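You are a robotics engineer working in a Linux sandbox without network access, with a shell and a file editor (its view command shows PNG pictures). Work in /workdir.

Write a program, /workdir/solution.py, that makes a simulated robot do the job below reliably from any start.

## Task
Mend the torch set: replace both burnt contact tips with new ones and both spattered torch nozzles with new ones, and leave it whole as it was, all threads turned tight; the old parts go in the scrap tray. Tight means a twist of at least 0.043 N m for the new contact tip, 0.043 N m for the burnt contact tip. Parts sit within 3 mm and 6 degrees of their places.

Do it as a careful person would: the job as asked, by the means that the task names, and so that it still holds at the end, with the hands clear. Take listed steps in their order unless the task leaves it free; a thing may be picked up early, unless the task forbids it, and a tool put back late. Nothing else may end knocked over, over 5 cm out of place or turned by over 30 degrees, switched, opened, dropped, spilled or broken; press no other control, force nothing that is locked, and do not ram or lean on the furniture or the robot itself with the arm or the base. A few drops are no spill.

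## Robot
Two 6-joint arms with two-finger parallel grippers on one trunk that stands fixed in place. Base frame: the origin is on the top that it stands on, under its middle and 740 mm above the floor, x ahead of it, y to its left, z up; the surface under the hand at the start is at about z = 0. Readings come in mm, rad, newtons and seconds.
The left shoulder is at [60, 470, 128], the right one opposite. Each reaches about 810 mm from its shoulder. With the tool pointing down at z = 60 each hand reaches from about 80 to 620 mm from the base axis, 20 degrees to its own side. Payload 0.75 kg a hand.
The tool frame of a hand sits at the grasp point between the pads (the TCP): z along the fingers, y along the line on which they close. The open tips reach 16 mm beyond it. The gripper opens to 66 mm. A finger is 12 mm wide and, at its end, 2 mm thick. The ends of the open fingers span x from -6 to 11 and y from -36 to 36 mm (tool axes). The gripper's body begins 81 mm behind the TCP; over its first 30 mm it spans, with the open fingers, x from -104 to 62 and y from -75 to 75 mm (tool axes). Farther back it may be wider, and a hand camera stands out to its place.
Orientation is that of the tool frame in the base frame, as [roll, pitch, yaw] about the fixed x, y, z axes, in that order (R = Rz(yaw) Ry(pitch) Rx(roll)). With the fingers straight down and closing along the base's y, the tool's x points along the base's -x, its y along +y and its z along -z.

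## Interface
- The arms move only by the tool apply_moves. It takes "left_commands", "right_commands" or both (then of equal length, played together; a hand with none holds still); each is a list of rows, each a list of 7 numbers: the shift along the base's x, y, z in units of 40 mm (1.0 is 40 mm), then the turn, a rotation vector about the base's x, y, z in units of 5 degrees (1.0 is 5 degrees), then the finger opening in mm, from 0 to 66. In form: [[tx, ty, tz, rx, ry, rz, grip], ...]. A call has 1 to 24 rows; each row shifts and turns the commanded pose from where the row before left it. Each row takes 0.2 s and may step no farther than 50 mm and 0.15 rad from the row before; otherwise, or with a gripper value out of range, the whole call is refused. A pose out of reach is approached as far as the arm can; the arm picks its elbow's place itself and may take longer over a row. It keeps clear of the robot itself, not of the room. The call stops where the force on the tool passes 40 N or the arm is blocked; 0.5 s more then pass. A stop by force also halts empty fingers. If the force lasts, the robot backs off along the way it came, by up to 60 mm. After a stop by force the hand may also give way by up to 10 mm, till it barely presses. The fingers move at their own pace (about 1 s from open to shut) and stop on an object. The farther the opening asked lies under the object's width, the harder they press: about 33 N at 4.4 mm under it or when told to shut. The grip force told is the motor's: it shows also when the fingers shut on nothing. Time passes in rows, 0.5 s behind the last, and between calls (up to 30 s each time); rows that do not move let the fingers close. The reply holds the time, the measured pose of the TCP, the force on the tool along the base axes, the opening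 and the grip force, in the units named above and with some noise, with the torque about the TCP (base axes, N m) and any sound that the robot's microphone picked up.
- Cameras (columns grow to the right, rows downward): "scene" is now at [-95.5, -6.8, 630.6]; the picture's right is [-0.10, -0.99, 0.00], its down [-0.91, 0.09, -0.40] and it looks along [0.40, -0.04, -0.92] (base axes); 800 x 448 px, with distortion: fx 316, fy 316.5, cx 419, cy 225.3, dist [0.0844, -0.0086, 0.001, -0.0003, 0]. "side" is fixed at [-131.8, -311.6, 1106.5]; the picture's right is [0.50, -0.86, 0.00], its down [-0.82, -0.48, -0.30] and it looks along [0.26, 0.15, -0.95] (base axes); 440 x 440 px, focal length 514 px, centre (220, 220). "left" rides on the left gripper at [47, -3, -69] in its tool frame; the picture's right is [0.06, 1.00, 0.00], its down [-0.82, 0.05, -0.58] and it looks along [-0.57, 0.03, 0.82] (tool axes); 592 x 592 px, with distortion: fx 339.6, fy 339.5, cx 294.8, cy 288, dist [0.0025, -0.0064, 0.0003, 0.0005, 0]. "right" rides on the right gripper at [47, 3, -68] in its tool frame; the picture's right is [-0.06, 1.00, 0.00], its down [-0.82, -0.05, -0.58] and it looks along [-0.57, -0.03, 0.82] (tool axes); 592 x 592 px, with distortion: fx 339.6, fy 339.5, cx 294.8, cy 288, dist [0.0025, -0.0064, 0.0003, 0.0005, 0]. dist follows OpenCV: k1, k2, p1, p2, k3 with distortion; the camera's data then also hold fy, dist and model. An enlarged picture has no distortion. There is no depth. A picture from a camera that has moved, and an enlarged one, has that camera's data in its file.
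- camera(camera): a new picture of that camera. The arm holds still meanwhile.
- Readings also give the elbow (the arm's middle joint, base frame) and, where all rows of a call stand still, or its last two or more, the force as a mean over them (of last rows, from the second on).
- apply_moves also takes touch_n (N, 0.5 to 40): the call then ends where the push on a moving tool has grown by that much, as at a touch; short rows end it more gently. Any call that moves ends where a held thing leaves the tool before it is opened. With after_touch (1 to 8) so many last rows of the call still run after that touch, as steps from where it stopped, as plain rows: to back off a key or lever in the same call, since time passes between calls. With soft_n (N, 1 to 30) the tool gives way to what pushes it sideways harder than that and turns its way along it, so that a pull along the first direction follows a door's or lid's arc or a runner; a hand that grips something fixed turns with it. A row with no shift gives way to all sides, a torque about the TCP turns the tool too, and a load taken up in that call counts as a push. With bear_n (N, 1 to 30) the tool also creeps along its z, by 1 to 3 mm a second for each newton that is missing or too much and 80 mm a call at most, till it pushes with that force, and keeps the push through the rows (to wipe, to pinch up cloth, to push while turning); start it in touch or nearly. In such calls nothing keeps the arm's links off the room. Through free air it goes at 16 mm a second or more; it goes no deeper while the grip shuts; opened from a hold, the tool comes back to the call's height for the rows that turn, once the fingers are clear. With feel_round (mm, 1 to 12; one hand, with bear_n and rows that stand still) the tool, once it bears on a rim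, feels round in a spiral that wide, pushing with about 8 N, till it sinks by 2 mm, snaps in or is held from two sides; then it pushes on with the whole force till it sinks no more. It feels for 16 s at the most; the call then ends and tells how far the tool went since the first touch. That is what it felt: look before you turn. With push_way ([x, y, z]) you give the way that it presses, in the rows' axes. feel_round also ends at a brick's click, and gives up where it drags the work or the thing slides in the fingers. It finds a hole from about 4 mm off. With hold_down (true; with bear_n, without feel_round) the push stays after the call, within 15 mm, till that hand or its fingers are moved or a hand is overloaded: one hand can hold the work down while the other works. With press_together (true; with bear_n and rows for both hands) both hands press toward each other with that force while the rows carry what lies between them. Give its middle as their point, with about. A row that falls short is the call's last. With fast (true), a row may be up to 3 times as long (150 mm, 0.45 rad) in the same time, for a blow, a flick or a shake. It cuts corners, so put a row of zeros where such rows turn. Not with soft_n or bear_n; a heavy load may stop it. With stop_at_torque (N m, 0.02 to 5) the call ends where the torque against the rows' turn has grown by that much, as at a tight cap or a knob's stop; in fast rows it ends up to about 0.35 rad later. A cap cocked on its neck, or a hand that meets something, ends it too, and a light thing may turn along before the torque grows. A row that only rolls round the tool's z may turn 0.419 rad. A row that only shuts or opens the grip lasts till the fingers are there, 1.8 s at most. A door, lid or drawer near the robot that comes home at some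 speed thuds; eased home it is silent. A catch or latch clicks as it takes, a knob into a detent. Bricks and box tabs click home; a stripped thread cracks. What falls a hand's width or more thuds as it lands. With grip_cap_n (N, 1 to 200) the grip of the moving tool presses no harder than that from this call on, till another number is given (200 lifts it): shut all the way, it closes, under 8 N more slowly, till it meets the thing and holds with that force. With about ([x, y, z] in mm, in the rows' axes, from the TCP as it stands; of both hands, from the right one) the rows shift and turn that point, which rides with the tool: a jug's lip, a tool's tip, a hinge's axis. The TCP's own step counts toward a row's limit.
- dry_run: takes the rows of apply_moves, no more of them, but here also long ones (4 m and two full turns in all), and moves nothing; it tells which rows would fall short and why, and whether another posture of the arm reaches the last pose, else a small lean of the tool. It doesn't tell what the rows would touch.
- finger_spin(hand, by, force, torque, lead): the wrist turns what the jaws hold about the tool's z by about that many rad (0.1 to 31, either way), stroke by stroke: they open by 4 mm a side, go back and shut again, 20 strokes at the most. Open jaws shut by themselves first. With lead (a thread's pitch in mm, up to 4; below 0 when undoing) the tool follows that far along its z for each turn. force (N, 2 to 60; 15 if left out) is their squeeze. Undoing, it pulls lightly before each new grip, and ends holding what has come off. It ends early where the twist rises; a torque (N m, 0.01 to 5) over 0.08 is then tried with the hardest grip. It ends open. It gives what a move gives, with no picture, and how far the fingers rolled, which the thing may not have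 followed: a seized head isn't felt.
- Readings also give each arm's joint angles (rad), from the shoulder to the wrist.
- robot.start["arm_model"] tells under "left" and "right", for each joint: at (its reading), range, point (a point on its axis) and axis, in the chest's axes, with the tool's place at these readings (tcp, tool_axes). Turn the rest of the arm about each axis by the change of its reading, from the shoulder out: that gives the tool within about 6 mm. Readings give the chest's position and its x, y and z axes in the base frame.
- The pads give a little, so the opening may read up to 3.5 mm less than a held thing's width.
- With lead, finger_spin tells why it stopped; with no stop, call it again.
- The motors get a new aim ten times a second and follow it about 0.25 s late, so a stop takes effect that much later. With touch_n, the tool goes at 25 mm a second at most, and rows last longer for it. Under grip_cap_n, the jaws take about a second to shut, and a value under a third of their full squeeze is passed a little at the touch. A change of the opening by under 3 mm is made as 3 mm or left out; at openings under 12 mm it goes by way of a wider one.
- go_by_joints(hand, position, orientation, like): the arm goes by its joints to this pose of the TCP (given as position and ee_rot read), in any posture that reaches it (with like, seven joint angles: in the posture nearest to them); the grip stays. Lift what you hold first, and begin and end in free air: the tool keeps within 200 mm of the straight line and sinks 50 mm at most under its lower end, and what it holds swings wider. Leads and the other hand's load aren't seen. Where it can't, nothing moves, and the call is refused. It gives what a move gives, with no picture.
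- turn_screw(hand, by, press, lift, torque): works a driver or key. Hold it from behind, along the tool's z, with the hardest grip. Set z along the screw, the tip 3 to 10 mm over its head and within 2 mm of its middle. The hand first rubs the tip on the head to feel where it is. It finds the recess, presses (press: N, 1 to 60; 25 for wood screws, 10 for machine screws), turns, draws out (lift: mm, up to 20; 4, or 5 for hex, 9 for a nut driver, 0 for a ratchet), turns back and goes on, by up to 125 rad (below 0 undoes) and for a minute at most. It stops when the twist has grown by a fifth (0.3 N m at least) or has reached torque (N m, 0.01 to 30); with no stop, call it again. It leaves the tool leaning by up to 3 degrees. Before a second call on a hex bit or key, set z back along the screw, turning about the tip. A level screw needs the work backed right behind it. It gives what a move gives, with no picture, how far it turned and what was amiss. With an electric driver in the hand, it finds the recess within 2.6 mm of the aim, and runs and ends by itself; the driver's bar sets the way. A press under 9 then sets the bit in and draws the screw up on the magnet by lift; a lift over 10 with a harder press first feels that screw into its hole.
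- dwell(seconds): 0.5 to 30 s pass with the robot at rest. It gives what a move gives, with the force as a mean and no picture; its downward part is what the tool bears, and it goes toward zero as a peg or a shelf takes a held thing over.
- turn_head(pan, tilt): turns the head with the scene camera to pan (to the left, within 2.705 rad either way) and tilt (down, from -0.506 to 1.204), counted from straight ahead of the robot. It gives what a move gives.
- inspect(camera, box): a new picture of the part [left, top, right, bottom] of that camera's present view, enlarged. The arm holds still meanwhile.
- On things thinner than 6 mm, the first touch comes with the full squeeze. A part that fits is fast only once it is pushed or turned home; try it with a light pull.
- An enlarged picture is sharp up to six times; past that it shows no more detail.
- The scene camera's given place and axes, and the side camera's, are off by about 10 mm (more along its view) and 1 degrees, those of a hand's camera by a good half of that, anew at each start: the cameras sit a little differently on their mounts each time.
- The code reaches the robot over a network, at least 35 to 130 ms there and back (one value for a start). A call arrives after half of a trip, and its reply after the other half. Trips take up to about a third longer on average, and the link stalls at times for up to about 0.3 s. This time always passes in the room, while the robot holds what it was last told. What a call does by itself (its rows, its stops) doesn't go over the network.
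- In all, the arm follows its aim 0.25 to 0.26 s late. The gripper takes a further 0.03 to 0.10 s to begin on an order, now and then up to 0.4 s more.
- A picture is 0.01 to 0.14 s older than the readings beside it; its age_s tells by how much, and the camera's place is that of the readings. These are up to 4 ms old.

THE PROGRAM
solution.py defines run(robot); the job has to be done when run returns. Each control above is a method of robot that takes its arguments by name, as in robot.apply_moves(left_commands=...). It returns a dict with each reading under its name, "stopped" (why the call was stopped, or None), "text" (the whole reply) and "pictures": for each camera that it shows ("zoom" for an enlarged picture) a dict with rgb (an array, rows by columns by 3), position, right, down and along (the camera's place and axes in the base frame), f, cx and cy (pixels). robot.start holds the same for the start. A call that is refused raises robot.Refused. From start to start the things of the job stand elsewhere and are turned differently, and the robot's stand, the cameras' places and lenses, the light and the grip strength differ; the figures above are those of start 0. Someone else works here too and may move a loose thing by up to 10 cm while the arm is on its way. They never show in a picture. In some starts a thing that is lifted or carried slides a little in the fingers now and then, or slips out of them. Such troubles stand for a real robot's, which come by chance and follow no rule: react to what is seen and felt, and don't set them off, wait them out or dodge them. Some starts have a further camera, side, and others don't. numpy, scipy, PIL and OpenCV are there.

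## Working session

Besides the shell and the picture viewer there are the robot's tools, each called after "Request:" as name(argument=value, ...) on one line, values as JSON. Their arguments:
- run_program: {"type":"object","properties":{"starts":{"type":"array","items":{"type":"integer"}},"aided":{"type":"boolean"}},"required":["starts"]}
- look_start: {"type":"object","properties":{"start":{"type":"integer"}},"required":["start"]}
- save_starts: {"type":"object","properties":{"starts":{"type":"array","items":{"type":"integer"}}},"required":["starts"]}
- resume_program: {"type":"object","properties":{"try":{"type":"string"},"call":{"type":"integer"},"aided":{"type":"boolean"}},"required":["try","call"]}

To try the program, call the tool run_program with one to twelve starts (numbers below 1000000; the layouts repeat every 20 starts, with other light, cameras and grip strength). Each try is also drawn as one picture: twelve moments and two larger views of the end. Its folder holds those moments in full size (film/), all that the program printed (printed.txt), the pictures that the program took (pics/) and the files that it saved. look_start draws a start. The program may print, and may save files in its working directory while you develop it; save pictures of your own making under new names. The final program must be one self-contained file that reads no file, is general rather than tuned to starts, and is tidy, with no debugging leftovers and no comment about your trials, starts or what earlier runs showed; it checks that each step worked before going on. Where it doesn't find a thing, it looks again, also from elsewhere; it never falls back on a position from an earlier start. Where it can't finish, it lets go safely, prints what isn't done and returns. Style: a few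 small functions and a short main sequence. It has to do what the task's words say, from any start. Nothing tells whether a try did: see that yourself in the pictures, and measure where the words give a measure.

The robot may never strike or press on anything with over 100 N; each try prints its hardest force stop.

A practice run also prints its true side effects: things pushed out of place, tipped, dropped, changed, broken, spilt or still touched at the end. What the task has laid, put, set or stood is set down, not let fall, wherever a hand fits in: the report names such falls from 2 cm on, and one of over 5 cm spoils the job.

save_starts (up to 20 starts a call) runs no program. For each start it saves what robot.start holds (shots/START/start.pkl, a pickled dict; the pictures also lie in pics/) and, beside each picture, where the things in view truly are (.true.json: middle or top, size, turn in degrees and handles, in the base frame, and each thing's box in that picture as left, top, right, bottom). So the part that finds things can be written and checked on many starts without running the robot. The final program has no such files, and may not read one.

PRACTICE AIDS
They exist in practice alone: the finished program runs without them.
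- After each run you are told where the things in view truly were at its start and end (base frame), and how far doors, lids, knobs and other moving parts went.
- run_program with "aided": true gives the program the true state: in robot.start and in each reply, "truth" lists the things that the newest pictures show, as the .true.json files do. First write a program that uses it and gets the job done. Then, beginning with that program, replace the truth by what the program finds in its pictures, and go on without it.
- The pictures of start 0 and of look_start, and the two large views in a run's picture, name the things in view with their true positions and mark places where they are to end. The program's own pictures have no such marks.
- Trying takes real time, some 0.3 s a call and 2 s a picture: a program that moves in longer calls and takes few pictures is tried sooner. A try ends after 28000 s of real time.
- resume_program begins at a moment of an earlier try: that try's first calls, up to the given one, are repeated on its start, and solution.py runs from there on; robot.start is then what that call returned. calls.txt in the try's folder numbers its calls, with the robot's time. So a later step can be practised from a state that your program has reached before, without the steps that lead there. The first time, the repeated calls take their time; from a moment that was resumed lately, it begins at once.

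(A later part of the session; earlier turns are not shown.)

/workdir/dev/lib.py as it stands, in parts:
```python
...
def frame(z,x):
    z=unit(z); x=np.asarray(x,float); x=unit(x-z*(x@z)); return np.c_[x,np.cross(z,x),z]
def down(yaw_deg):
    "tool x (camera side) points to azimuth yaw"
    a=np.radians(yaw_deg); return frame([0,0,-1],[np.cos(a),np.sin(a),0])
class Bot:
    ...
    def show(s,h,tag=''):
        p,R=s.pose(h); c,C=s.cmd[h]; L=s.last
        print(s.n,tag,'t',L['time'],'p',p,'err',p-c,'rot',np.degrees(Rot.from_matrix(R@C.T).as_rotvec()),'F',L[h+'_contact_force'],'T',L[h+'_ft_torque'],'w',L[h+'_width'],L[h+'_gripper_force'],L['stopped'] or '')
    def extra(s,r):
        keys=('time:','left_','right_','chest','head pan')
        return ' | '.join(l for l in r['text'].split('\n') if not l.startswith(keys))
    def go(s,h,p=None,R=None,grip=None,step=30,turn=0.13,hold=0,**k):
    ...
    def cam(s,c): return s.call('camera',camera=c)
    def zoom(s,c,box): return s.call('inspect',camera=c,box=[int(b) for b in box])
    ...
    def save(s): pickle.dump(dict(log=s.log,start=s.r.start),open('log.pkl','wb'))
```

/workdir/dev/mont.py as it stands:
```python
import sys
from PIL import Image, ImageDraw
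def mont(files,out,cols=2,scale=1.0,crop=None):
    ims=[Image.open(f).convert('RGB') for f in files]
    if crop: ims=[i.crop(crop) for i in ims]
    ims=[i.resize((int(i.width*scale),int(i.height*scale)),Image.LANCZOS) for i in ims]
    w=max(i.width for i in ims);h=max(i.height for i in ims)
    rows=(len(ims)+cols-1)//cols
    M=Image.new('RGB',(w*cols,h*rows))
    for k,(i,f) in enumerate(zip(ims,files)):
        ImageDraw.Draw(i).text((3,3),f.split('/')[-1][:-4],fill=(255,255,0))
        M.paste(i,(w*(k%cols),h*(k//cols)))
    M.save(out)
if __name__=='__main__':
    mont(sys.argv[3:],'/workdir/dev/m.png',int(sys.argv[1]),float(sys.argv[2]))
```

```bash
cd /workdir; d=$(ls -d runs/* | tail -1); echo $d; cut -c1-150 $d/printed.txt; ls $d/pics | grep png
```

```text
runs/003_start0
1  t 2.8 p [ 146.1 -139.9  259.1] err [-0.9 -4.9 -0.9] rot [-0.78 -0.29  0.03] F [-1.2, -2.5, -2.0] T [-0.08, 0.06, 0.02] w 65.9 0.1 
right joints allow a turn about the tool's z of: [1.745, -4.363]
3 hold t 4.5 p [ 145.1 -138.1  259.8] err [-1.9 -3.1 -0.2] rot [-0.72 -0.52  0.09] F [-0.1, -2.1, -1.6] T [-0.08, 0.05, 0.02] w 65.9 0.0 
4 0 1 t 5.3 p [ 145.2 -137.9  259.8] err [-2.8 -2.9 -0.2] rot [-0.72 -0.52  0.09] F [0.3, -2.5, -1.7] T [-0.02, 0.04, 0.01] w 65.9 0.0 
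5 0 1 t 6.1 p [ 145.4 -137.7  259.6] err [-3.6 -2.7 -0.4] rot [-0.72 -0.52  0.09] F [-1.2, -2.2, -1.6] T [-0.04, 0.05, -0.02] w 65.9 0.1 
6 0 1 t 6.9 p [ 146.6 -137.6  259.7] err [-3.4 -2.6 -0.3] rot [-0.72 -0.52  0.09] F [-0.8, -2.7, -2.2] T [-0.04, 0.01, -0.01] w 65.9 0.1 
7 0 1 t 7.7 p [ 146.9 -137.3  259.4] err [-4.1 -2.3 -0.6] rot [-0.72 -0.52  0.09] F [-1.8, -2.5, -1.9] T [-0.05, 0.03, -0.04] w 65.9 0.1 
8 0 1 t 8.5 p [ 148.3 -136.5  260. ] err [-3.7 -1.5  0. ] rot [-0.61 -0.63  0.09] F [-0.5, -2.9, -0.6] T [0.01, 0.02, 0.01] w 65.9 0.1 
9 0 1 t 9.3 p [ 149.2 -136.8  260. ] err [-3.8 -1.8  0. ] rot [-0.61 -0.63  0.09] F [-0.8, -1.4, -1.2] T [-0.03, 0.0, -0.01] w 65.9 0.0 
10 0 1 t 10.1 p [ 150.6 -136.5  260. ] err [-3.4 -1.5  0. ] rot [-0.61 -0.63  0.09] F [-1.2, -1.8, -1.9] T [-0.04, 0.02, 0.0] w 65.9 0.0 
11 0 -1 t 10.9 p [ 150.8 -136.4  260.1] err [-2.2 -1.4  0.1] rot [-0.49 -0.57  0.09] F [-0.5, -2.6, -0.8] T [0.02, 0.05, 0.0] w 65.9 0.1 
12 0 -1 t 11.7 p [ 150.8 -136.3  260.2] err [-1.2 -1.3  0.2] rot [-0.49 -0.57  0.09] F [-0.8, -0.8, -0.2] T [0.0, 0.0, 0.02] w 65.9 0.0 
13 0 -1 t 12.5 p [ 150.2 -136.1  260.2] err [-0.8 -1.1  0.2] rot [-0.49 -0.57  0.09] F [-0.6, -1.2, -0.2] T [-0.01, 0.02, 0.0] w 65.9 0.0 
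14 0 -1 t 13.3 p [ 149.5 -135.9  260.2] err [-0.5 -0.9  0.2] rot [-0.49 -0.57  0.09] F [0.8, -0.5, -0.5] T [-0.07, 0.0, 0.0] w 65.9 0.0 
15 0 -1 t 14.1 p [ 147.8 -135.5  260.2] err [-1.2 -0.5  0.2] rot [-0.49 -0.57  0.09] F [-0.4, -0.7, 0.0] T [-0.03, 0.05, 0.04] w 65.9 0.1 
16 0 -1 t 14.8 p [ 146.5 -135.2  260.1] err [-1.5 -0.2  0.1] rot [-0.49 -0.57  0.09] F [0.2, -0.1, 0.0] T [-0.06, 0.05, 0.01] w 65.9 0.0 
17 0 -1 t 15.7 p [ 145.8 -135.   260.1] err [-1.2  0.   0.1] rot [-0.49 -0.57  0.09] F [0.1, -0.4, 0.9] T [-0.01, 0.06, 0.03] w 65.9 0.0 
18 1 1 t 16.4 p [ 145.8 -135.   260.1] err [-1.2 -1.   0.1] rot [-0.49 -0.57  0.09] F [0.2, 0.1, 0.0] T [-0.04, 0.02, 0.01] w 65.9 0.0 
19 1 1 t 17.2 p [ 144.6 -134.9  260.1] err [-2.4 -1.9  0.1] rot [-0.49 -0.57  0.09] F [0.6, -1.6, -1.2] T [0.02, 0.05, 0.02] w 65.9 0.0 
20 1 1 t 18.0 p [ 145.3 -133.6  260.5] err [-1.7 -1.6  0.5] rot [-0.38 -0.57  0.09] F [-0.8, -3.8, -1.6] T [0.09, 0.0, -0.02] w 65.9 0.1 
21 1 1 t 18.8 p [ 145.3 -133.3  260.3] err [-1.7 -2.3  0.3] rot [-0.49 -0.57  0.09] F [-1.2, -2.3, -1.7] T [0.05, 0.02, -0.02] w 65.9 0.0 
22 1 1 t 19.6 p [ 145.4 -132.3  259.7] err [-1.6 -2.3 -0.3] rot [-0.49 -0.57  0.09] F [-1.3, -3.5, -1.3] T [0.02, 0.0, 0.02] w 65.9 0.0 
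23 1 1 t 20.4 p [ 145.7 -130.6  260.6] err [-1.3 -1.6  0.6] rot [-0.38 -0.57  0.09] F [0.2, -3.5, -2.2] T [0.11, 0.0, 0.03] w 65.9 0.0 
24 1 1 t 21.2 p [ 145.7 -130.3  260.3] err [-1.3 -2.3  0.3] rot [-0.38 -0.57  0.09] F [-0.1, -2.3, -1.6] T [0.1, 0.03, 0.02] w 65.9 0.0 
25 1 -1 t 22.0 p [ 145.7 -130.2  260.4] err [-1.3 -1.2  0.4] rot [-0.38 -0.57  0.09] F [0.0, -1.5, -0.5] T [0.02, 0.02, 0.03] w 65.9 0.0 
26 1 -1 t 22.8 p [ 145.7 -130.1  260.4] err [-1.3 -0.1  0.4] rot [-0.38 -0.57  0.09] F [-1.0, -0.6, 0.0] T [0.01, 0.01, 0.0] w 65.9 0.1 
27 1 -1 t 23.6 p [ 145.7 -130.2  260.3] err [-1.3  0.8  0.3] rot [-0.38 -0.57  0.09] F [0.5, 0.7, 0.3] T [0.01, 0.06, -0.01] w 65.9 0.1 
28 1 -1 t 24.4 p [ 145.7 -130.8  259.5] err [-1.3  1.2 -0.5] rot [-0.61 -0.57  0.09] F [0.6, 1.0, 2.4] T [-0.01, 0.02, 0.04] w 65.9 0.1 
29 1 -1 t 25.2 p [ 145.6 -131.6  258.1] err [-1.4  1.4 -1.9] rot [-0.84 -0.52  0.09] F [0.0, 2.9, 2.0] T [-0.07, 0.03, 0.04] w 65.9 0.0 
30 1 -1 t 26.0 p [ 145.7 -131.7  257.6] err [-1.3  2.3 -2.4] rot [-0.89 -0.52  0.09] F [0.1, 2.1, 1.6] T [-0.08, 0.0, 0.02] w 65.9 0.1 
31 1 -1 t 26.8 p [ 145.3 -133.   255. ] err [-1.7  2.  -5. ] rot [-1.29 -0.4   0.09] F [1.1, 2.5, 1.4] T [-0.06, 0.02, 0.04] w 65.9 0.0 
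32 2 1 t 27.6 p [ 145.4 -133.1  254.9] err [-1.6  1.9 -6.1] rot [-1.29 -0.4   0.09] F [0.5, 0.3, 0.0] T [0.09, 0.04, -0.03] w 65.9 0.0 
33 2 1 t 28.4 p [ 145.5 -133.4  255.1] err [-1.5  1.6 -6.9] rot [-1.41 -0.4   0.09] F [0.4, -0.5, -1.1] T [0.09, 0.0, -0.02] w 65.9 0.0 
34 2 1 t 29.2 p [ 145.4 -134.3  255.5] err [-1.6  0.7 -7.5] rot [-1.52 -0.4   0.09] F [0.4, 0.7, -1.9] T [0.09, -0.02, -0.01] w 65.9 0.1 
35 2 1 t 30.0 p [ 145.5 -134.1  256.5] err [-1.5  0.9 -7.5] rot [-1.52 -0.4   0.09] F [-1.1, -0.4, -2.1] T [0.09, -0.02, 0.0] w 65.9 0.1 
36 2 1 t 30.8 p [ 145.7 -134.2  258.3] err [-1.3  0.8 -6.7] rot [-1.41 -0.4   0.09] F [-0.7, -1.4, -1.4] T [0.07, 0.02, 0.01] w 65.9 0.1 
37 2 1 t 31.6 p [ 145.5 -134.2  259.4] err [-1.5  0.8 -6.6] rot [-1.41 -0.4   0.09] F [-0.4, -0.4, -0.4] T [0.1, 0.01, 0.02] w 65.9 0.1 
38 2 1 t 32.4 p [ 145.5 -134.1  259.8] err [-1.5  0.9 -7.2] rot [-1.29 -0.4   0.09] F [0.0, -1.2, -1.9] T [0.09, -0.02, -0.01] w 65.9 0.1 
39 2 -1 t 33.1 p [ 145.6 -134.2  259.9] err [-1.4  0.8 -6.1] rot [-1.29 -0.4   0.09] F [-0.1, 0.3, -1.4] T [0.04, 0.03, 0.02] w 65.9 0.1 
40 2 -1 t 34.0 p [ 145.6 -134.1  260. ] err [-1.4  0.9 -5. ] rot [-1.29 -0.4   0.09] F [0.0, 0.6, -0.4] T [-0.01, 0.02, -0.01] w 65.9 0.1 
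41 2 -1 t 34.7 p [ 145.6 -134.1  260.1] err [-1.4  0.9 -3.9] rot [-1.29 -0.52  0.09] F [0.3, 1.9, 1.2] T [-0.08, 0.01, 0.0] w 65.9 0.0 
42 2 -1 t 35.5 p [ 145.5 -133.7  260.1] err [-1.5  1.3 -2.9] rot [-1.12 -0.52  0.09] F [1.0, 3.0, 1.9] T [-0.09, 0.01, 0.0] w 65.9 0.0 
43 2 -1 t 36.3 p [ 145.4 -133.7  260. ] err [-1.6  1.3 -2. ] rot [-1.12 -0.52  0.09] F [1.5, 1.7, 1.3] T [-0.09, 0.03, 0.03] w 65.9 0.1 
44 2 -1 t 37.1 p [ 145.2 -133.5  259. ] err [-1.8  1.5 -2. ] rot [-1.12 -0.52  0.09] F [0.5, 2.0, 0.9] T [-0.06, 0.01, 0.02] w 65.9 0.1 
45 2 -1 t 37.9 p [ 145.1 -133.6  258. ] err [-1.9  1.4 -2. ] rot [-1.18 -0.52  0.09] F [0.9, 1.8, 0.5] T [-0.08, 0.02, 0.02] w 65.9 0.0 
real 28.135090827941895
46 180 t 38.7 p [ 145.4 -134.1  226.4] err [-1.6  0.9 -3.6] rot [-1.58 -0.4   0.2 ] F [0.9, 3.4, 1.0] T [-0.06, 0.07, -0.02] w 65.9 0.0 
right joints allow a turn about the tool's z of: [1.745, -4.363] [1.33, -0.026, 0.0, 1.607, -0.012, 1.587, 1.326]
48 225 t 40.8 p [ 145.5 -133.4  223.5] err [-1.5  1.6 -6.5] rot [-1.08  0.14  0.02] F [0.1, 3.6, 1.2] T [-0.09, -0.04, 0.0] w 65.9 0.1 
right joints allow a turn about the tool's z of: [2.443, -3.491] [1.323, -0.026, 0.0, 1.62, -0.002, 1.571, 0.536]
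50 270 t 42.9 p [ 145.3 -133.6  223.6] err [-1.7  1.4 -6.4] rot [-0.97  0.72 -0.13] F [0.3, 2.7, 1.3] T [-0.05, 0.01, 0.01] w 65.9 0.1 
right joints allow a turn about the tool's z of: [3.316, -2.793] [1.318, -0.028, 0.0, 1.62, 0.009, 1.569, -0.251]
52 315 t 45.0 p [ 145.4 -135.1  223.4] err [-1.6 -0.1 -6.6] rot [-1.2   1.2  -0.21] F [-0.3, 0.3, -0.9] T [0.03, -0.05, 0.01] w 65.9 0.0 
right joints allow a turn about the tool's z of: [4.014, -1.92] [1.312, -0.03, 0.0, 1.621, 0.016, 1.576, -1.042]
54 0 t 47.1 p [ 145.6 -136.5  225.2] err [-1.4 -1.5 -4.8] rot [-1.52  1.43 -0.15] F [-0.1, -1.1, -2.0] T [0.11, -0.02, -0.04] w 65.9 0.1 
right joints allow a turn about the tool's z of: [4.887, -1.222] [1.311, -0.03, 0.0, 1.616, 0.016, 1.587, -1.829]
56 135 t 50.0 p [ 144.8 -136.5  228.1] err [-2.2 -1.5 -1.9] rot [ -1.92  -1.1  -64.16] F [0.2, -1.6, -0.6] T [0.0, 0.04, 0.01] w 65.9 0.1 
right hand out of reach, approached as far as the arm can: row 11 (row 11: joint 6 at its end (1 is at the shoulder); short by 1.0 mm and 0.122 rad) |
58 90 t 52.1 p [ 144.  -136.4  228.2] err [-3.  -1.4 -1.8] rot [ -2.09  -0.18 -63.05] F [-0.8, -1.2, -0.6] T [0.0, 0.0, 0.01] w 65.9 0.1 
right joints allow a turn about the tool's z of: [5.236, -0.698] [1.321, -0.03, 0.0, 1.606, 0.007, 1.599, -2.292]
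real 45.811105251312256
62  t 58.6 p [197.9 251.2 332.9] err [-2.1  1.2  2.9] rot [ 0.19 -0.18  0.25] F [-0.1, 0.2, 1.2] T [0.05, 0.01, -0.04] w 65.9 0.1 
000_left.png
000_right.png
000_scene.png
000_side.png
002_right.png
054_right.png
056_right.png
058_right.png
061_right.png
063_right.png
065_right.png
068_right.png
073_left.png
074_scene.png
075_side.png
```

```bash
cd /workdir; d=$(ls -d runs/* | tail -1); tail -22 $d/calls.txt | tr '\n' ';'; ls $d; python3 dev/mont.py 3 0.8 $d/pics/0{02,54,56,58,61,63,65,68,73}_*.png
```

```text
44 37.1 s apply_moves;45 37.9 s apply_moves;46 38.7 s apply_moves;47 38.8 s camera;48 40.8 s apply_moves;49 40.9 s camera;50 42.9 s apply_moves;51 43.0 s camera;52 45.0 s apply_moves;53 45.1 s camera;54 47.1 s apply_moves;55 47.2 s camera;56 50.0 s apply_moves;57 50.1 s camera;58 52.1 s apply_moves;59 52.2 s camera;60 54.2 s apply_moves;61 55.0 s apply_moves;62 58.6 s apply_moves;63 58.7 s camera;64 58.8 s camera;65 58.9 s camera;calls.txt
film
film.png
log.pkl
pics
printed.txt
solution.py
```

View /workdir/dev/m.png

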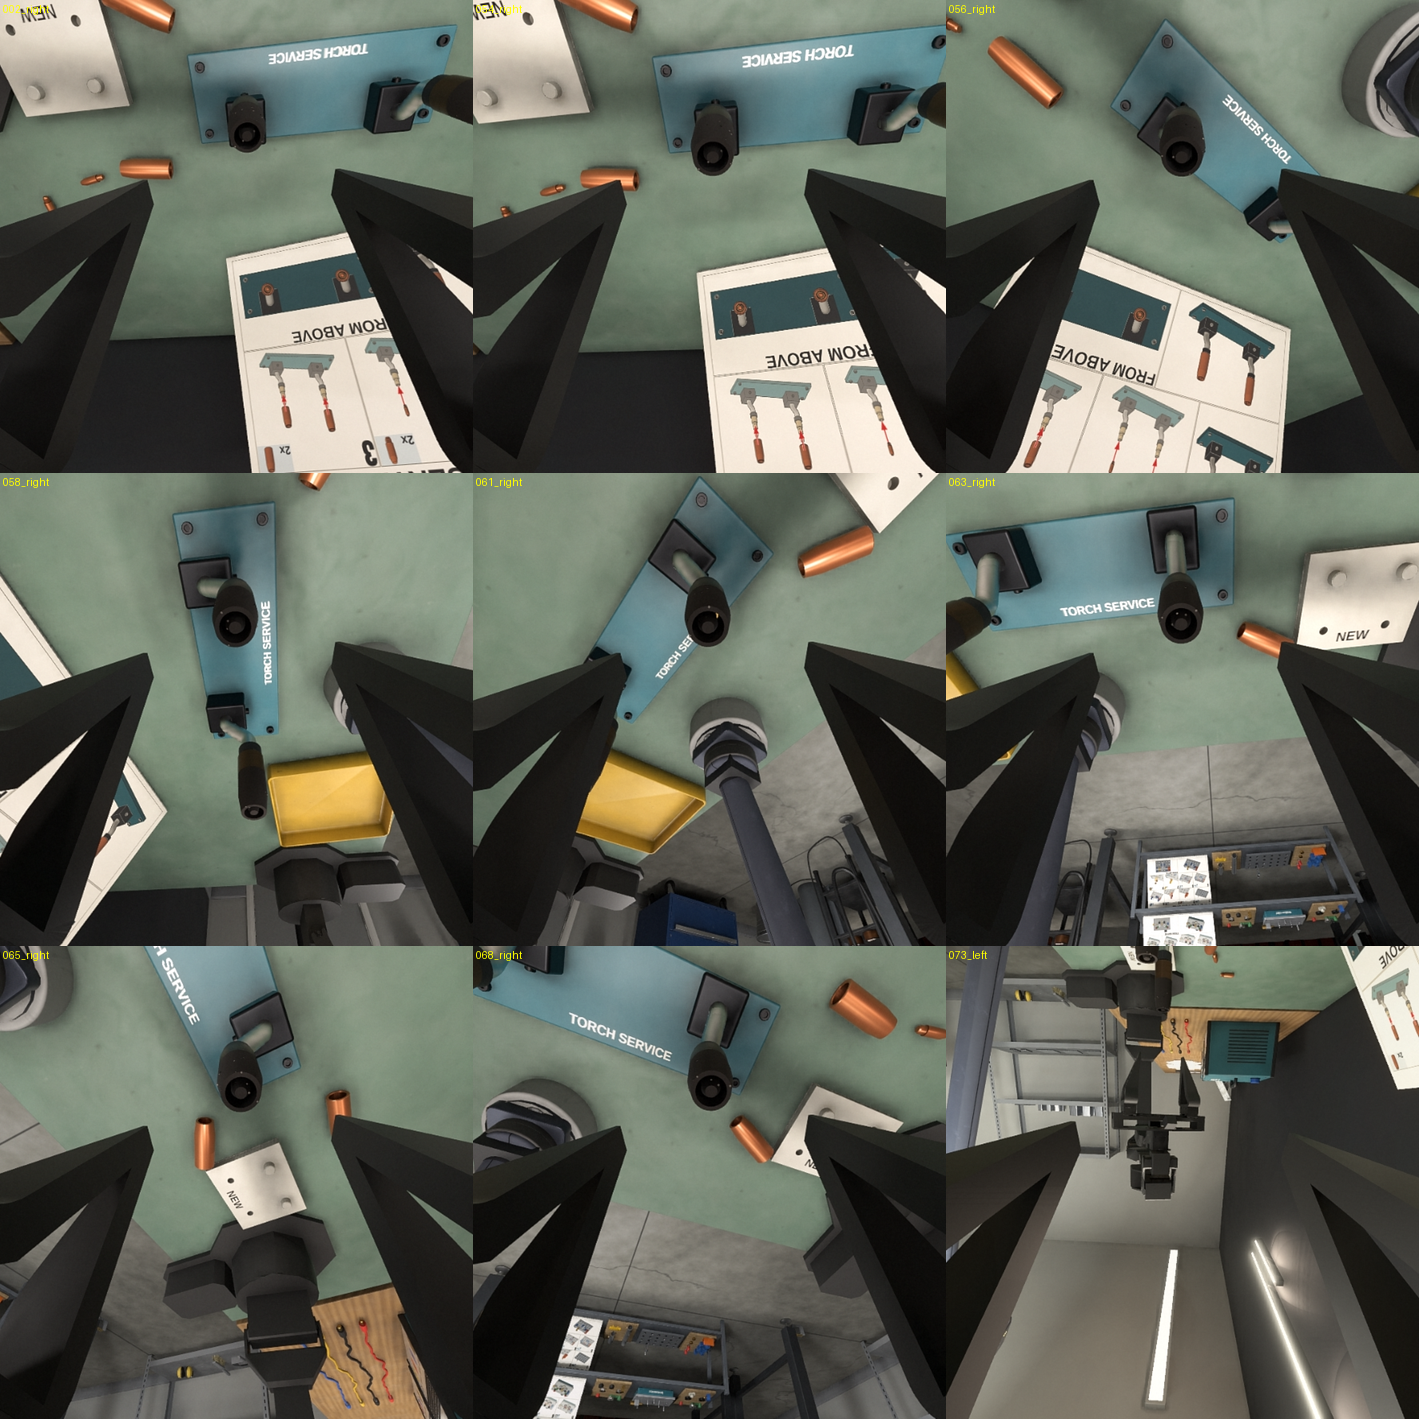

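```bash
cd /workdir; cat > solution.py <<'E'
import sys; sys.path.insert(0,'/workdir/dev')
from lib import *
def run(robot):
    b=Bot(robot)
    b.go('right',[200,-130,300],down(180))
    b.go('right',[200,-130,260],down(180))
    b.go('left',[200,300,400],frame([0,-1,-0.7],[0,0,1])@np.diag([-1,-1,1]))
    print(b.last['left_joint angles'])
    r=b.go('left',[200,170,330],frame([0,-1,-0.7],[0,0,1])@np.diag([-1,-1,1])); b.show('left'); print(b.extra(r))
    for yaw in (180,225,270,315,0):
        b.go('right',R=down(yaw)); b.show('right',yaw); b.zoom('left',[170,170,430,430])
    b.go('right',R=down(270))
    b.go('right',R=down(180))
    for g in (40,20,0):
        b.go('right',grip=g,hold=4); b.show('right'); b.cam('right')
    b.zoom('right',[220,180,380,340]); b.zoom('left',[170,170,430,430])
    b.save()
E
```

```text
(no output)
```

Request:
run_program(starts=[0])

```text
start 0: the program ran to its end; ended at 31 s after 24 calls; force stops 0; side effects: none; picture: runs/004_start0/film.png
truly, at the start (base frame, mm): new contact tip middle [266.0, -418.0, 5.0], turned -3.0 degrees; new torch nozzle middle [65.0, -224.0, 13.0], turned 151.0 degrees; new contact tip middle [232.0, -341.0, 5.0], turned 101.0 degrees; new torch nozzle middle [220.0, -262.0, 13.0], turned -6.0 degrees; burnt contact tip middle [147.0, 15.0, 149.0], turned -90.0 degrees; burnt contact tip middle [147.0, -135.0, 149.0], turned -90.0 degrees; spattered torch nozzle middle [147.0, 15.0, 135.0], turned -90.0 degrees; spattered torch nozzle middle [147.0, -135.0, 135.0], turned -90.0 degrees; scrap tray top [24.0, 219.0, 4.0], turned -84.0 degrees; tripod work light middle [99.0, 856.0, -40.0], turned 90.0 degrees
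truly, at the end (base frame, mm): new contact tip middle [266.0, -418.0, 5.0], turned -3.0 degrees; new torch nozzle middle [65.0, -224.0, 13.0], turned 151.0 degrees; new contact tip middle [232.0, -341.0, 5.0], turned 101.0 degrees; new torch nozzle middle [220.0, -262.0, 13.0], turned -6.0 degrees; burnt contact tip middle [147.0, 15.0, 149.0], turned -90.0 degrees; burnt contact tip middle [147.0, -135.0, 149.0], turned -90.0 degrees; spattered torch nozzle middle [147.0, 15.0, 135.0], turned -90.0 degrees; spattered torch nozzle middle [147.0, -135.0, 135.0], turned -90.0 degrees; scrap tray top [24.0, 219.0, 4.0], turned -84.0 degrees; torch neck leaflet middle [437.0, 42.0, 133.0], turned -79.0 degrees; scrap tray middle [24.0, 219.0, 15.0], turned -84.0 degrees
[0.038, -0.661, 0.0, 1.843, 0.986, 1.763, -1.213]
4  t 8.6 p [199.5 172.1 335.4] err [-0.5  2.1  5.4] rot [-0.57 -0.12 -0.11] F [0.1, 0.7, 1.8] T [0.03, 0.04, -0.05] w 65.9 0.1 
left joints allow a turn about the tool's z of: [2.094, -4.014]
5 180 t 9.4 p [ 200.8 -128.2  253.1] err [ 0.8  1.8 -6.9] rot [-1.41  0.11  0.09] F [0.4, 1.8, 1.9] T [-0.08, 0.06, 0.0] w 65.9 0.2 
7 225 t 11.5 p [ 200.2 -127.9  251.8] err [ 0.2  2.1 -8.2] rot [-1.08  0.38 -0.33] F [1.3, 4.7, 1.5] T [-0.08, 0.06, -0.02] w 65.9 0.1 
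9 270 t 13.6 p [ 199.1 -127.8  252.1] err [-0.9  2.2 -7.9] rot [-0.8   1.07 -0.13] F [-0.4, 1.8, -1.1] T [0.09, -0.06, 0.01] w 65.9 0.1 
11 315 t 15.7 p [ 199.3 -129.8  253.6] err [-0.7  0.2 -6.4] rot [-1.15  1.41 -0.38] F [-0.6, -1.2, -1.9] T [0.09, -0.01, 0.04] w 65.9 0.0 
13 0 t 17.8 p [ 199.2 -131.1  256.5] err [-0.8 -1.1 -3.5] rot [-1.52  1.21 -0.27] F [-0.6, 0.8, 0.0] T [-0.02, 0.01, -0.02] w 65.9 0.1 
17  t 26.2 p [ 200.  -128.5  254.1] err [ 0.   1.5 -5.9] rot [-1.12 -0.12  0.09] F [0.9, 2.7, 1.5] T [-0.04, 0.03, 0.01] w 39.9 0.0 
19  t 28.5 p [ 199.9 -128.8  254. ] err [-0.1  1.2 -6. ] rot [-1.12 -0.12  0.09] F [0.8, 3.0, 0.4] T [0.01, 0.01, 0.01] w 19.9 0.0 
21  t 30.6 p [ 199.8 -129.1  254.3] err [-0.2  0.9 -5.7] rot [-1.12 -0.12  0.09] F [0.6, 1.0, -0.3] T [0.04, 0.03, -0.02] w 0.0 25.7
```

```bash
cd /workdir; d=$(ls -d runs/* | tail -1); python3 dev/mont.py 3 0.9 $(ls $d/pics/*.png | grep -v 000_ | head -9)
```

```text
(no output)
```

View /workdir/dev/m.png

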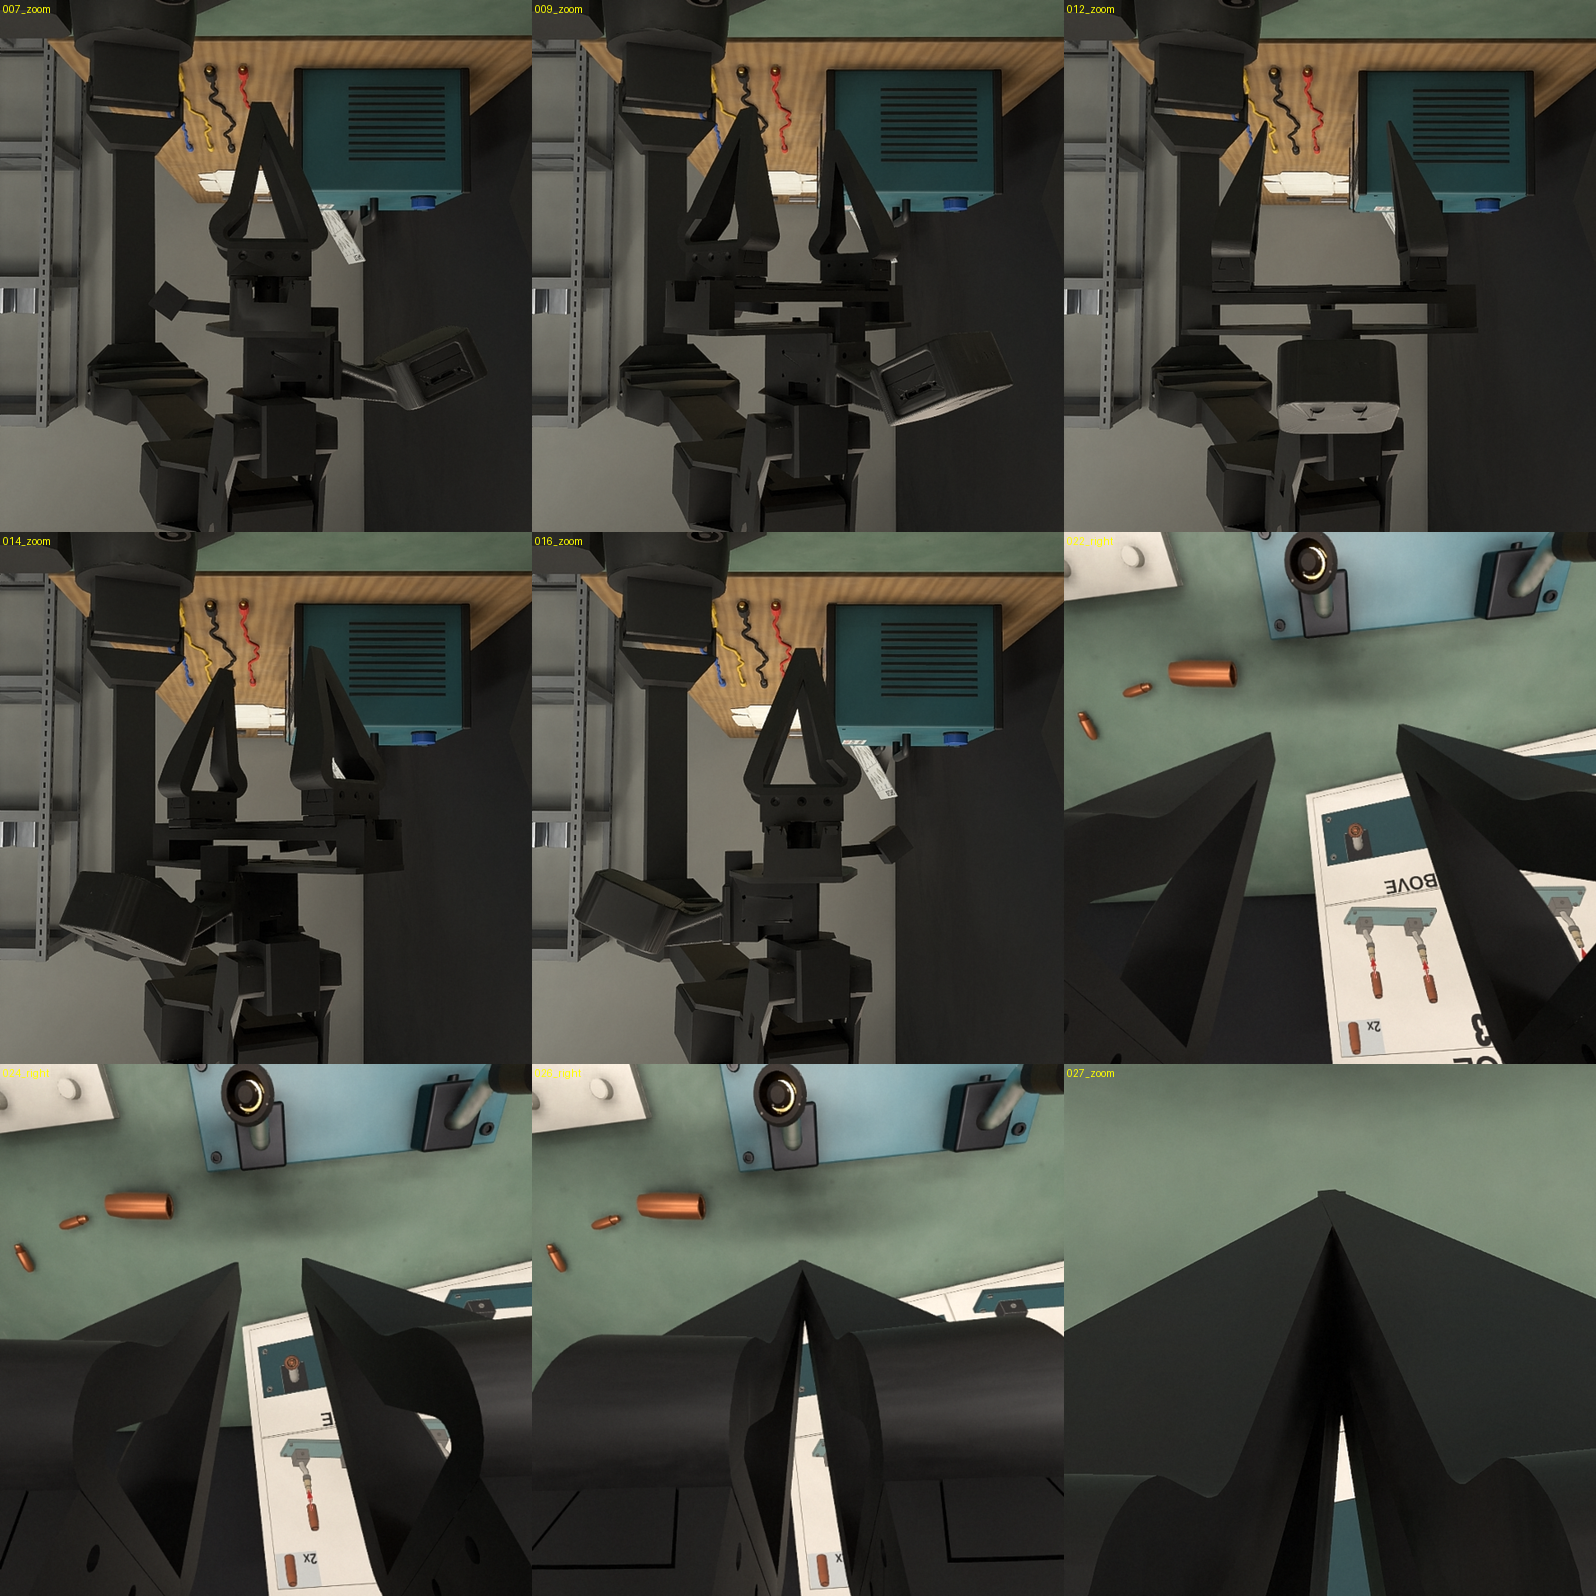

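```bash
cd /workdir; cat > dev/vis.py <<'E'
import numpy as np, pickle, cv2
from scipy.spatial.transform import Rotation as Rot
from scipy.optimize import least_squares
np.set_printoptions(precision=2,suppress=True,linewidth=200)
def load(run):
    import glob
    d=pickle.load(open(glob.glob(f'/workdir/runs/{run:03d}_*/log.pkl')[0],'rb'))
    return d['start'],{e['n']:e for e in d['log']}
def pic(e): return list(e['reply']['pictures'].values())[0]
def campose(p):
    U,_,V=np.linalg.svd(np.c_[p['right'],p['down'],p['along']]); return np.array(p['position']),U@V
def toolpose(st,h): return np.array(st[h+'_position']),Rot.from_euler('xyz',st[h+'_ee_rot']).as_matrix()
def K(p): return np.array([[p['f'],0,p['cx']],[0,p.get('fy',p['f']),p['cy']],[0,0,1.]])
def undist(p):
    return cv2.undistort(p['rgb'],K(p),np.array(p['dist'],float)) if 'dist' in p else p['rgb']
def proj(p,X,pose=None):
    c,R=pose or campose(p); q=(np.asarray(X,float)-c)@R; return q[...,:2]/q[...,2:]*[p['f'],p.get('fy',p['f'])]+[p['cx'],p['cy']]
def ray(p,uv,pose=None):
    c,R=pose or campose(p); uv=np.asarray(uv,float); q=(uv-[p['cx'],p['cy']])/[p['f'],p.get('fy',p['f'])]
    return np.concatenate([q,np.ones(q.shape[:-1]+(1,))],-1)@R.T
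def onz(p,uv,z,pose=None):
    c,R=pose or campose(p); d=ray(p,uv,pose); return c+d*((z-c[2])/d[...,2:])
def save(im,name='/workdir/dev/m.png'): cv2.imwrite(name,np.ascontiguousarray(im[...,::-1]))
def tile(ims,cols):
    h=max(i.shape[0] for i in ims);w=max(i.shape[1] for i in ims); rows=-(-len(ims)//cols)
    M=np.zeros((h*rows,w*cols,3),np.uint8)
    for k,i in enumerate(ims):
        if i.ndim==2: i=np.dstack([i]*3)
        M[h*(k//cols):h*(k//cols)+i.shape[0],w*(k%cols):w*(k%cols)+i.shape[1]]=i
    return M
E
cat > dev/t1.py <<'E'
from vis import *
import json
from PIL import Image
def ld(n):
    p=json.load(open(f'/workdir/runs/002_start0/pics/{n}.json')); p['rgb']=np.array(Image.open(f'/workdir/runs/002_start0/pics/{n}.png').convert('RGB')); return p
p=ld('005_zoom')
print('noz',onz(p,[[192,123],[646,85]],165))
print('plate',onz(p,[[79,202],[689,152],[728,345],[86,402]],10))
print('screws',onz(p,[[105,219],[669,171],[698,319],[111,370]],14))
print('block',onz(p,[[522,138],[531,235],[636,227],[253,162],[259,258],[160,266]],45))
p=ld('006_zoom')
print('holder',onz(p,[[321,243],[524,227],[577,392],[362,411]],14))
print('holes',onz(p,[[401,367],[517,356]],14),onz(p,[[380,271],[494,261]],30))
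s,L=load(3)
for n,e in L.items():
    if e['name']=='camera' and e['args']['camera']=='right':
        p=pic(e); c,R=campose(p); t,T=toolpose(e['state'],'right'); print(n,(c-t)@T,(T.T@R).round(4).ravel().tolist())
for k in range(3):
    s=pickle.load(open(f'/workdir/shots/{k}/start.pkl','rb'))
    for h in ('left','right'):
        p=s['pictures'][h];c,R=campose(p); t,T=toolpose(s,h); print(k,h,(c-t)@T,(T.T@R).round(3).ravel().tolist(),p['f'],p['cx'],p['cy'],p['dist'].tolist())
    p=s['pictures']['scene']; print(p['f'],p['cx'],p['cy'],p['dist'].tolist())
E
cd dev; python3 t1.py
```

```text
noz [[ 140.07    7.58  165.  ]
 [ 138.56 -135.39  165.  ]]
plate [[ 187.5    60.66   10.  ]
 [ 183.95 -190.18   10.  ]
 [  99.84 -189.26   10.  ]
 [ 102.74   61.98   10.  ]]
screws [[ 177.12   50.19   14.  ]
 [ 174.55 -179.25   14.  ]
 [ 110.37 -178.56   14.  ]
 [ 113.32   51.29   14.  ]]
block [[ 180.91 -116.23   45.  ]
 [ 139.98 -113.37   45.  ]
 [ 139.1  -153.66   45.  ]
 [ 181.5   -10.99   45.  ]
 [ 141.33   -9.69   45.  ]
 [ 141.97   27.74   45.  ]]
holder [[ 136.79 -259.14   14.  ]
 [ 134.49 -375.42   14.  ]
 [  38.39 -374.18   14.  ]
 [  40.16 -257.74   14.  ]]
holes [[  61.61 -284.65   14.  ]
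 [  61.13 -348.47   14.  ]] [[ 111.36 -280.42   30.  ]
 [ 110.63 -343.49   30.  ]]
2 [ 47.26   3.5  -68.39] [-0.0595, -0.8164, -0.5743, 0.9982, -0.0484, -0.0347, 0.0005, -0.5754, 0.8179]
47 [ 47.01   2.81 -67.43] [-0.0607, -0.8168, -0.5737, 0.9982, -0.0486, -0.0363, 0.0018, -0.5749, 0.8182]
49 [ 46.85   2.61 -68.24] [-0.0574, -0.8172, -0.5735, 0.9984, -0.0467, -0.0333, 0.0004, -0.5745, 0.8185]
51 [ 47.07   2.86 -67.98] [-0.059, -0.8164, -0.5744, 0.9983, -0.048, -0.0343, 0.0004, -0.5754, 0.8179]
53 [ 47.1    2.56 -68.15] [-0.0583, -0.8168, -0.5739, 0.9983, -0.0478, -0.0333, -0.0002, -0.5749, 0.8182]
55 [ 47.01   2.57 -68.35] [-0.0603, -0.8176, -0.5726, 0.9982, -0.0493, -0.0347, 0.0002, -0.5737, 0.8191]
57 [ 46.81   2.99 -68.35] [-0.0604, -0.8175, -0.5727, 0.9982, -0.0496, -0.0344, -0.0003, -0.5738, 0.819]
59 [ 47.33   2.75 -68.41] [-0.0651, -0.8169, -0.573, 0.9979, -0.0534, -0.0373, -0.0001, -0.5743, 0.8187]
0 left [ 46.29  -3.72 -68.55] [0.061, -0.816, -0.574, 0.998, 0.05, 0.035, -0.0, -0.576, 0.818] 339.6 294.8 288.0 [0.0025, -0.0064, 0.0003, 0.0005, 0.0]
0 right [ 46.98   2.93 -68.18] [-0.059, -0.816, -0.575, 0.998, -0.048, -0.033, -0.001, -0.576, 0.817] 339.6 294.8 288.0 [0.0025, -0.0064, 0.0003, 0.0005, 0.0]
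316.0 419.0 225.3 [0.0844, -0.0086, 0.001, -0.0003, 0.0]
1 left [ 46.52  -3.88 -68.08] [0.06, -0.816, -0.574, 0.998, 0.049, 0.035, -0.0, -0.575, 0.818] 339.6 294.8 288.0 [0.0025, -0.0064, 0.0003, 0.0005, 0.0]
1 right [ 46.98   2.64 -68.39] [-0.058, -0.816, -0.575, 0.998, -0.048, -0.032, -0.001, -0.575, 0.818] 339.6 294.8 288.0 [0.0025, -0.0064, 0.0003, 0.0005, 0.0]
303.3 419.0 225.3 [0.0844, -0.0086, 0.001, -0.0003, 0.0]
2 left [ 48.03  -1.91 -68.87] [0.06, -0.816, -0.574, 0.998, 0.05, 0.034, 0.001, -0.575, 0.818] 339.6 294.8 288.0 [0.0025, -0.0064, 0.0003, 0.0005, 0.0]
2 right [ 47.21   2.73 -67.89] [-0.06, -0.816, -0.575, 0.998, -0.049, -0.034, -0.0, -0.576, 0.818] 339.6 294.8 288.0 [0.0025, -0.0064, 0.0003, 0.0005, 0.0]
304.3 419.0 225.3 [0.0844, -0.0086, 0.001, -0.0003, 0.0]
```

```bash
cd /workdir/dev; cat > edge.py <<'E'
from vis import *
from scipy.ndimage import map_coordinates, gaussian_filter1d
def chroma(rgb,s=0.8):
    f=cv2.GaussianBlur(rgb.astype(np.float32),(0,0),s)+4
    return f/f.sum(2,keepdims=True)
def snap(feat,uv,n,reach,ok=None):
    t=np.arange(-reach-3,reach+3.01,0.5)
    pts=uv[:,None]+t[None,:,None]*n[:,None]
    v=map_coordinates(feat,[pts[...,1],pts[...,0]],order=1,cval=np.nan)
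    g=-gaussian_filter1d(v,2,axis=1,order=1)*2
    g=np.nan_to_num(g)[:,5:-5]; t=t[5:-5]
    k=np.clip(g.argmax(1),1,g.shape[1]-2); i=np.arange(len(k))
    a,b,c=g[i,k-1],g[i,k],g[i,k+1]
    off=t[k]+0.5*np.clip(0.5*(a-c)/np.minimum(a-2*b+c,-1e-9),-1,1)
    return off,b
def box_outline(lo,hi,c,step=6):
    "silhouette samples of an axis-aligned box seen from c: fractions, tangents"
    P=[];T=[]
    for ax in range(3):
        a,b=[k for k in range(3) if k!=ax]
        for sa in (0,1):
            for sb in (0,1):
                va=(c[a]>hi[a]) if sa else (c[a]<lo[a]); vb=(c[b]>hi[b]) if sb else (c[b]<lo[b])
                if va!=vb:
                    n=max(1,int((hi[ax]-lo[ax])/step))
                    for u in (np.arange(n)+.5)/n:
                        f=np.zeros(3); f[ax]=u; f[a]=sa; f[b]=sb; P.append(f); T.append(np.eye(3)[ax])
    return np.array(P),np.array(T)
E
cat > t2.py <<'E'
from edge import *
s,L=load(3)
views=[e for e in L.values() if e['name']=='camera' and e['args']['camera']=='right']
s4,L4=load(4)
views+= [e for e in L4.values() if e['name']=='camera' and e['args']['camera']=='right'][:1]
ims=[]
C=np.array([151,-60,5.]); size=np.array([88,260,10.])
def mv(pose,x): return pose[0]+x[:3],Rot.from_rotvec(x[3:6]).as_matrix()@pose[1]
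for e in views:
    p=pic(e); im=undist(p); ch=chroma(im); teal=np.clip(ch[...,2]-ch[...,0],0.02,0.14)
    lum=im.sum(2)/3
    pose0=campose(p); x=np.zeros(6)
    for reach in (25,20,10,5,3):
        pose=mv(pose0,x)
        F,T=box_outline(C-size/2,C+size/2,pose[0],4); X=C+(F-.5)*size
        uv=proj(p,X,pose); d=proj(p,X+T*.1,pose)-uv; n=np.c_[d[:,1],-d[:,0]]; n/=np.linalg.norm(n,axis=1)[:,None]
        n*=np.sign(((uv-proj(p,C,pose))*n).sum(1))[:,None]
        off,st=snap(teal,uv,n,reach); tg=uv+off[:,None]*n
        o=np.clip(tg+4*n,0,591).astype(int)
        ok=(st>0.012)&(lum[o[:,1],o[:,0]]>55)
        f=lambda x:np.r_[((proj(p,X[ok],mv(pose0,x))-tg[ok])*n[ok]).sum(1),x[:3]/20,x[3:]/0.1]
        r=least_squares(f,x,loss='soft_l1',f_scale=reach/8); x=r.x
    pose=mv(pose0,x); t,Tt=toolpose(e['state'],'right')
    tt=pose[0]+pose[1]@pose0[1].T@(t-pose0[0])
    print(e['n'],ok.sum(),'rms',np.median(abs(r.fun)).round(2),'dpos',x[:3],'drot',np.degrees(x[3:]),'in tool',x[:3]@Tt,np.degrees(x[3:])@Tt,'tcp',tt-t)
    im=im.copy()
    for q in proj(p,X[ok],pose): cv2.circle(im,tuple(np.round(q).astype(int)),1,(255,0,0),-1)
    a=np.linspace(0,6.28,20)
    for y in (-135,15):
        for q in proj(p,np.c_[147+9*np.cos(a),y+9*np.sin(a),165+0*a],pose): cv2.circle(im,tuple(np.round(q).astype(int)),1,(255,255,0),-1)
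    ims.append(im[:420])
save(tile(ims,3))
E
python3 t2.py
```

```text
2 144 rms 0.2 dpos [16.05 -7.47  2.6 ] drot [ 1.25  2.9  -2.12] in tool [-16.06  -7.52  -2.42] [-1.24  2.93  2.09] tcp [12.38 -7.65  0.19]
47 131 rms 0.17 dpos [18.19 -5.1   4.78] drot [ 1.03  3.57 -2.14] in tool [-18.2   -5.29  -4.51] [-1.02  3.63  2.04] tcp [13.74 -5.56  1.87]
49 116 rms 0.14 dpos [ 1.9  -3.6  -0.76] drot [ 0.57  0.3  -2.09] in tool [ 1.2  -3.88  0.82] [-0.64 -0.17  2.08] tcp [ 2.63 -4.21 -0.64]
51 146 rms 0.25 dpos [ 0.14 -7.51 -2.06] drot [ 1.35 -0.14 -2.19] in tool [ 7.47 -0.18  2.19] [ 0.1  -1.37  2.17] tcp [ 2.09 -6.02 -0.96]
53 119 rms 0.24 dpos [ 2.91 -6.49 -2.01] drot [ 1.12  0.44 -2.34] in tool [6.65 2.45 2.08] [ 0.48 -1.17  2.31] tcp [ 3.83 -3.84 -1.07]
55 149 rms 0.21 dpos [-26.74  -3.66   4.54] drot [ 0.85 -5.56 -2.15] in tool [-26.84   3.84  -3.77] [0.92 5.49 2.28] tcp [-19.92  -0.93   0.18]
57 58 rms 0.07 dpos [-2.47 -1.11 -0.42] drot [ 0.28 -0.64 -2.13] in tool [-1.84 -1.97  0.47] [-0.44  0.45  2.15] tcp [-3.4  -0.08 -0.85]
59 92 rms 0.05 dpos [-2.38  0.06  0.14] drot [-0.02 -0.69 -2.05] in tool [-2.1  -1.13 -0.1 ] [-0.27  0.56  2.07] tcp [-2.3   1.62 -0.38]
18 70 rms 0.08 dpos [-2.93 -1.99  4.2 ] drot [ 0.42 -0.21 -2.25] in tool [ 2.92 -2.06 -4.17] [-0.42 -0.17  2.26] tcp [-2.86 -3.34  4.34]
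```

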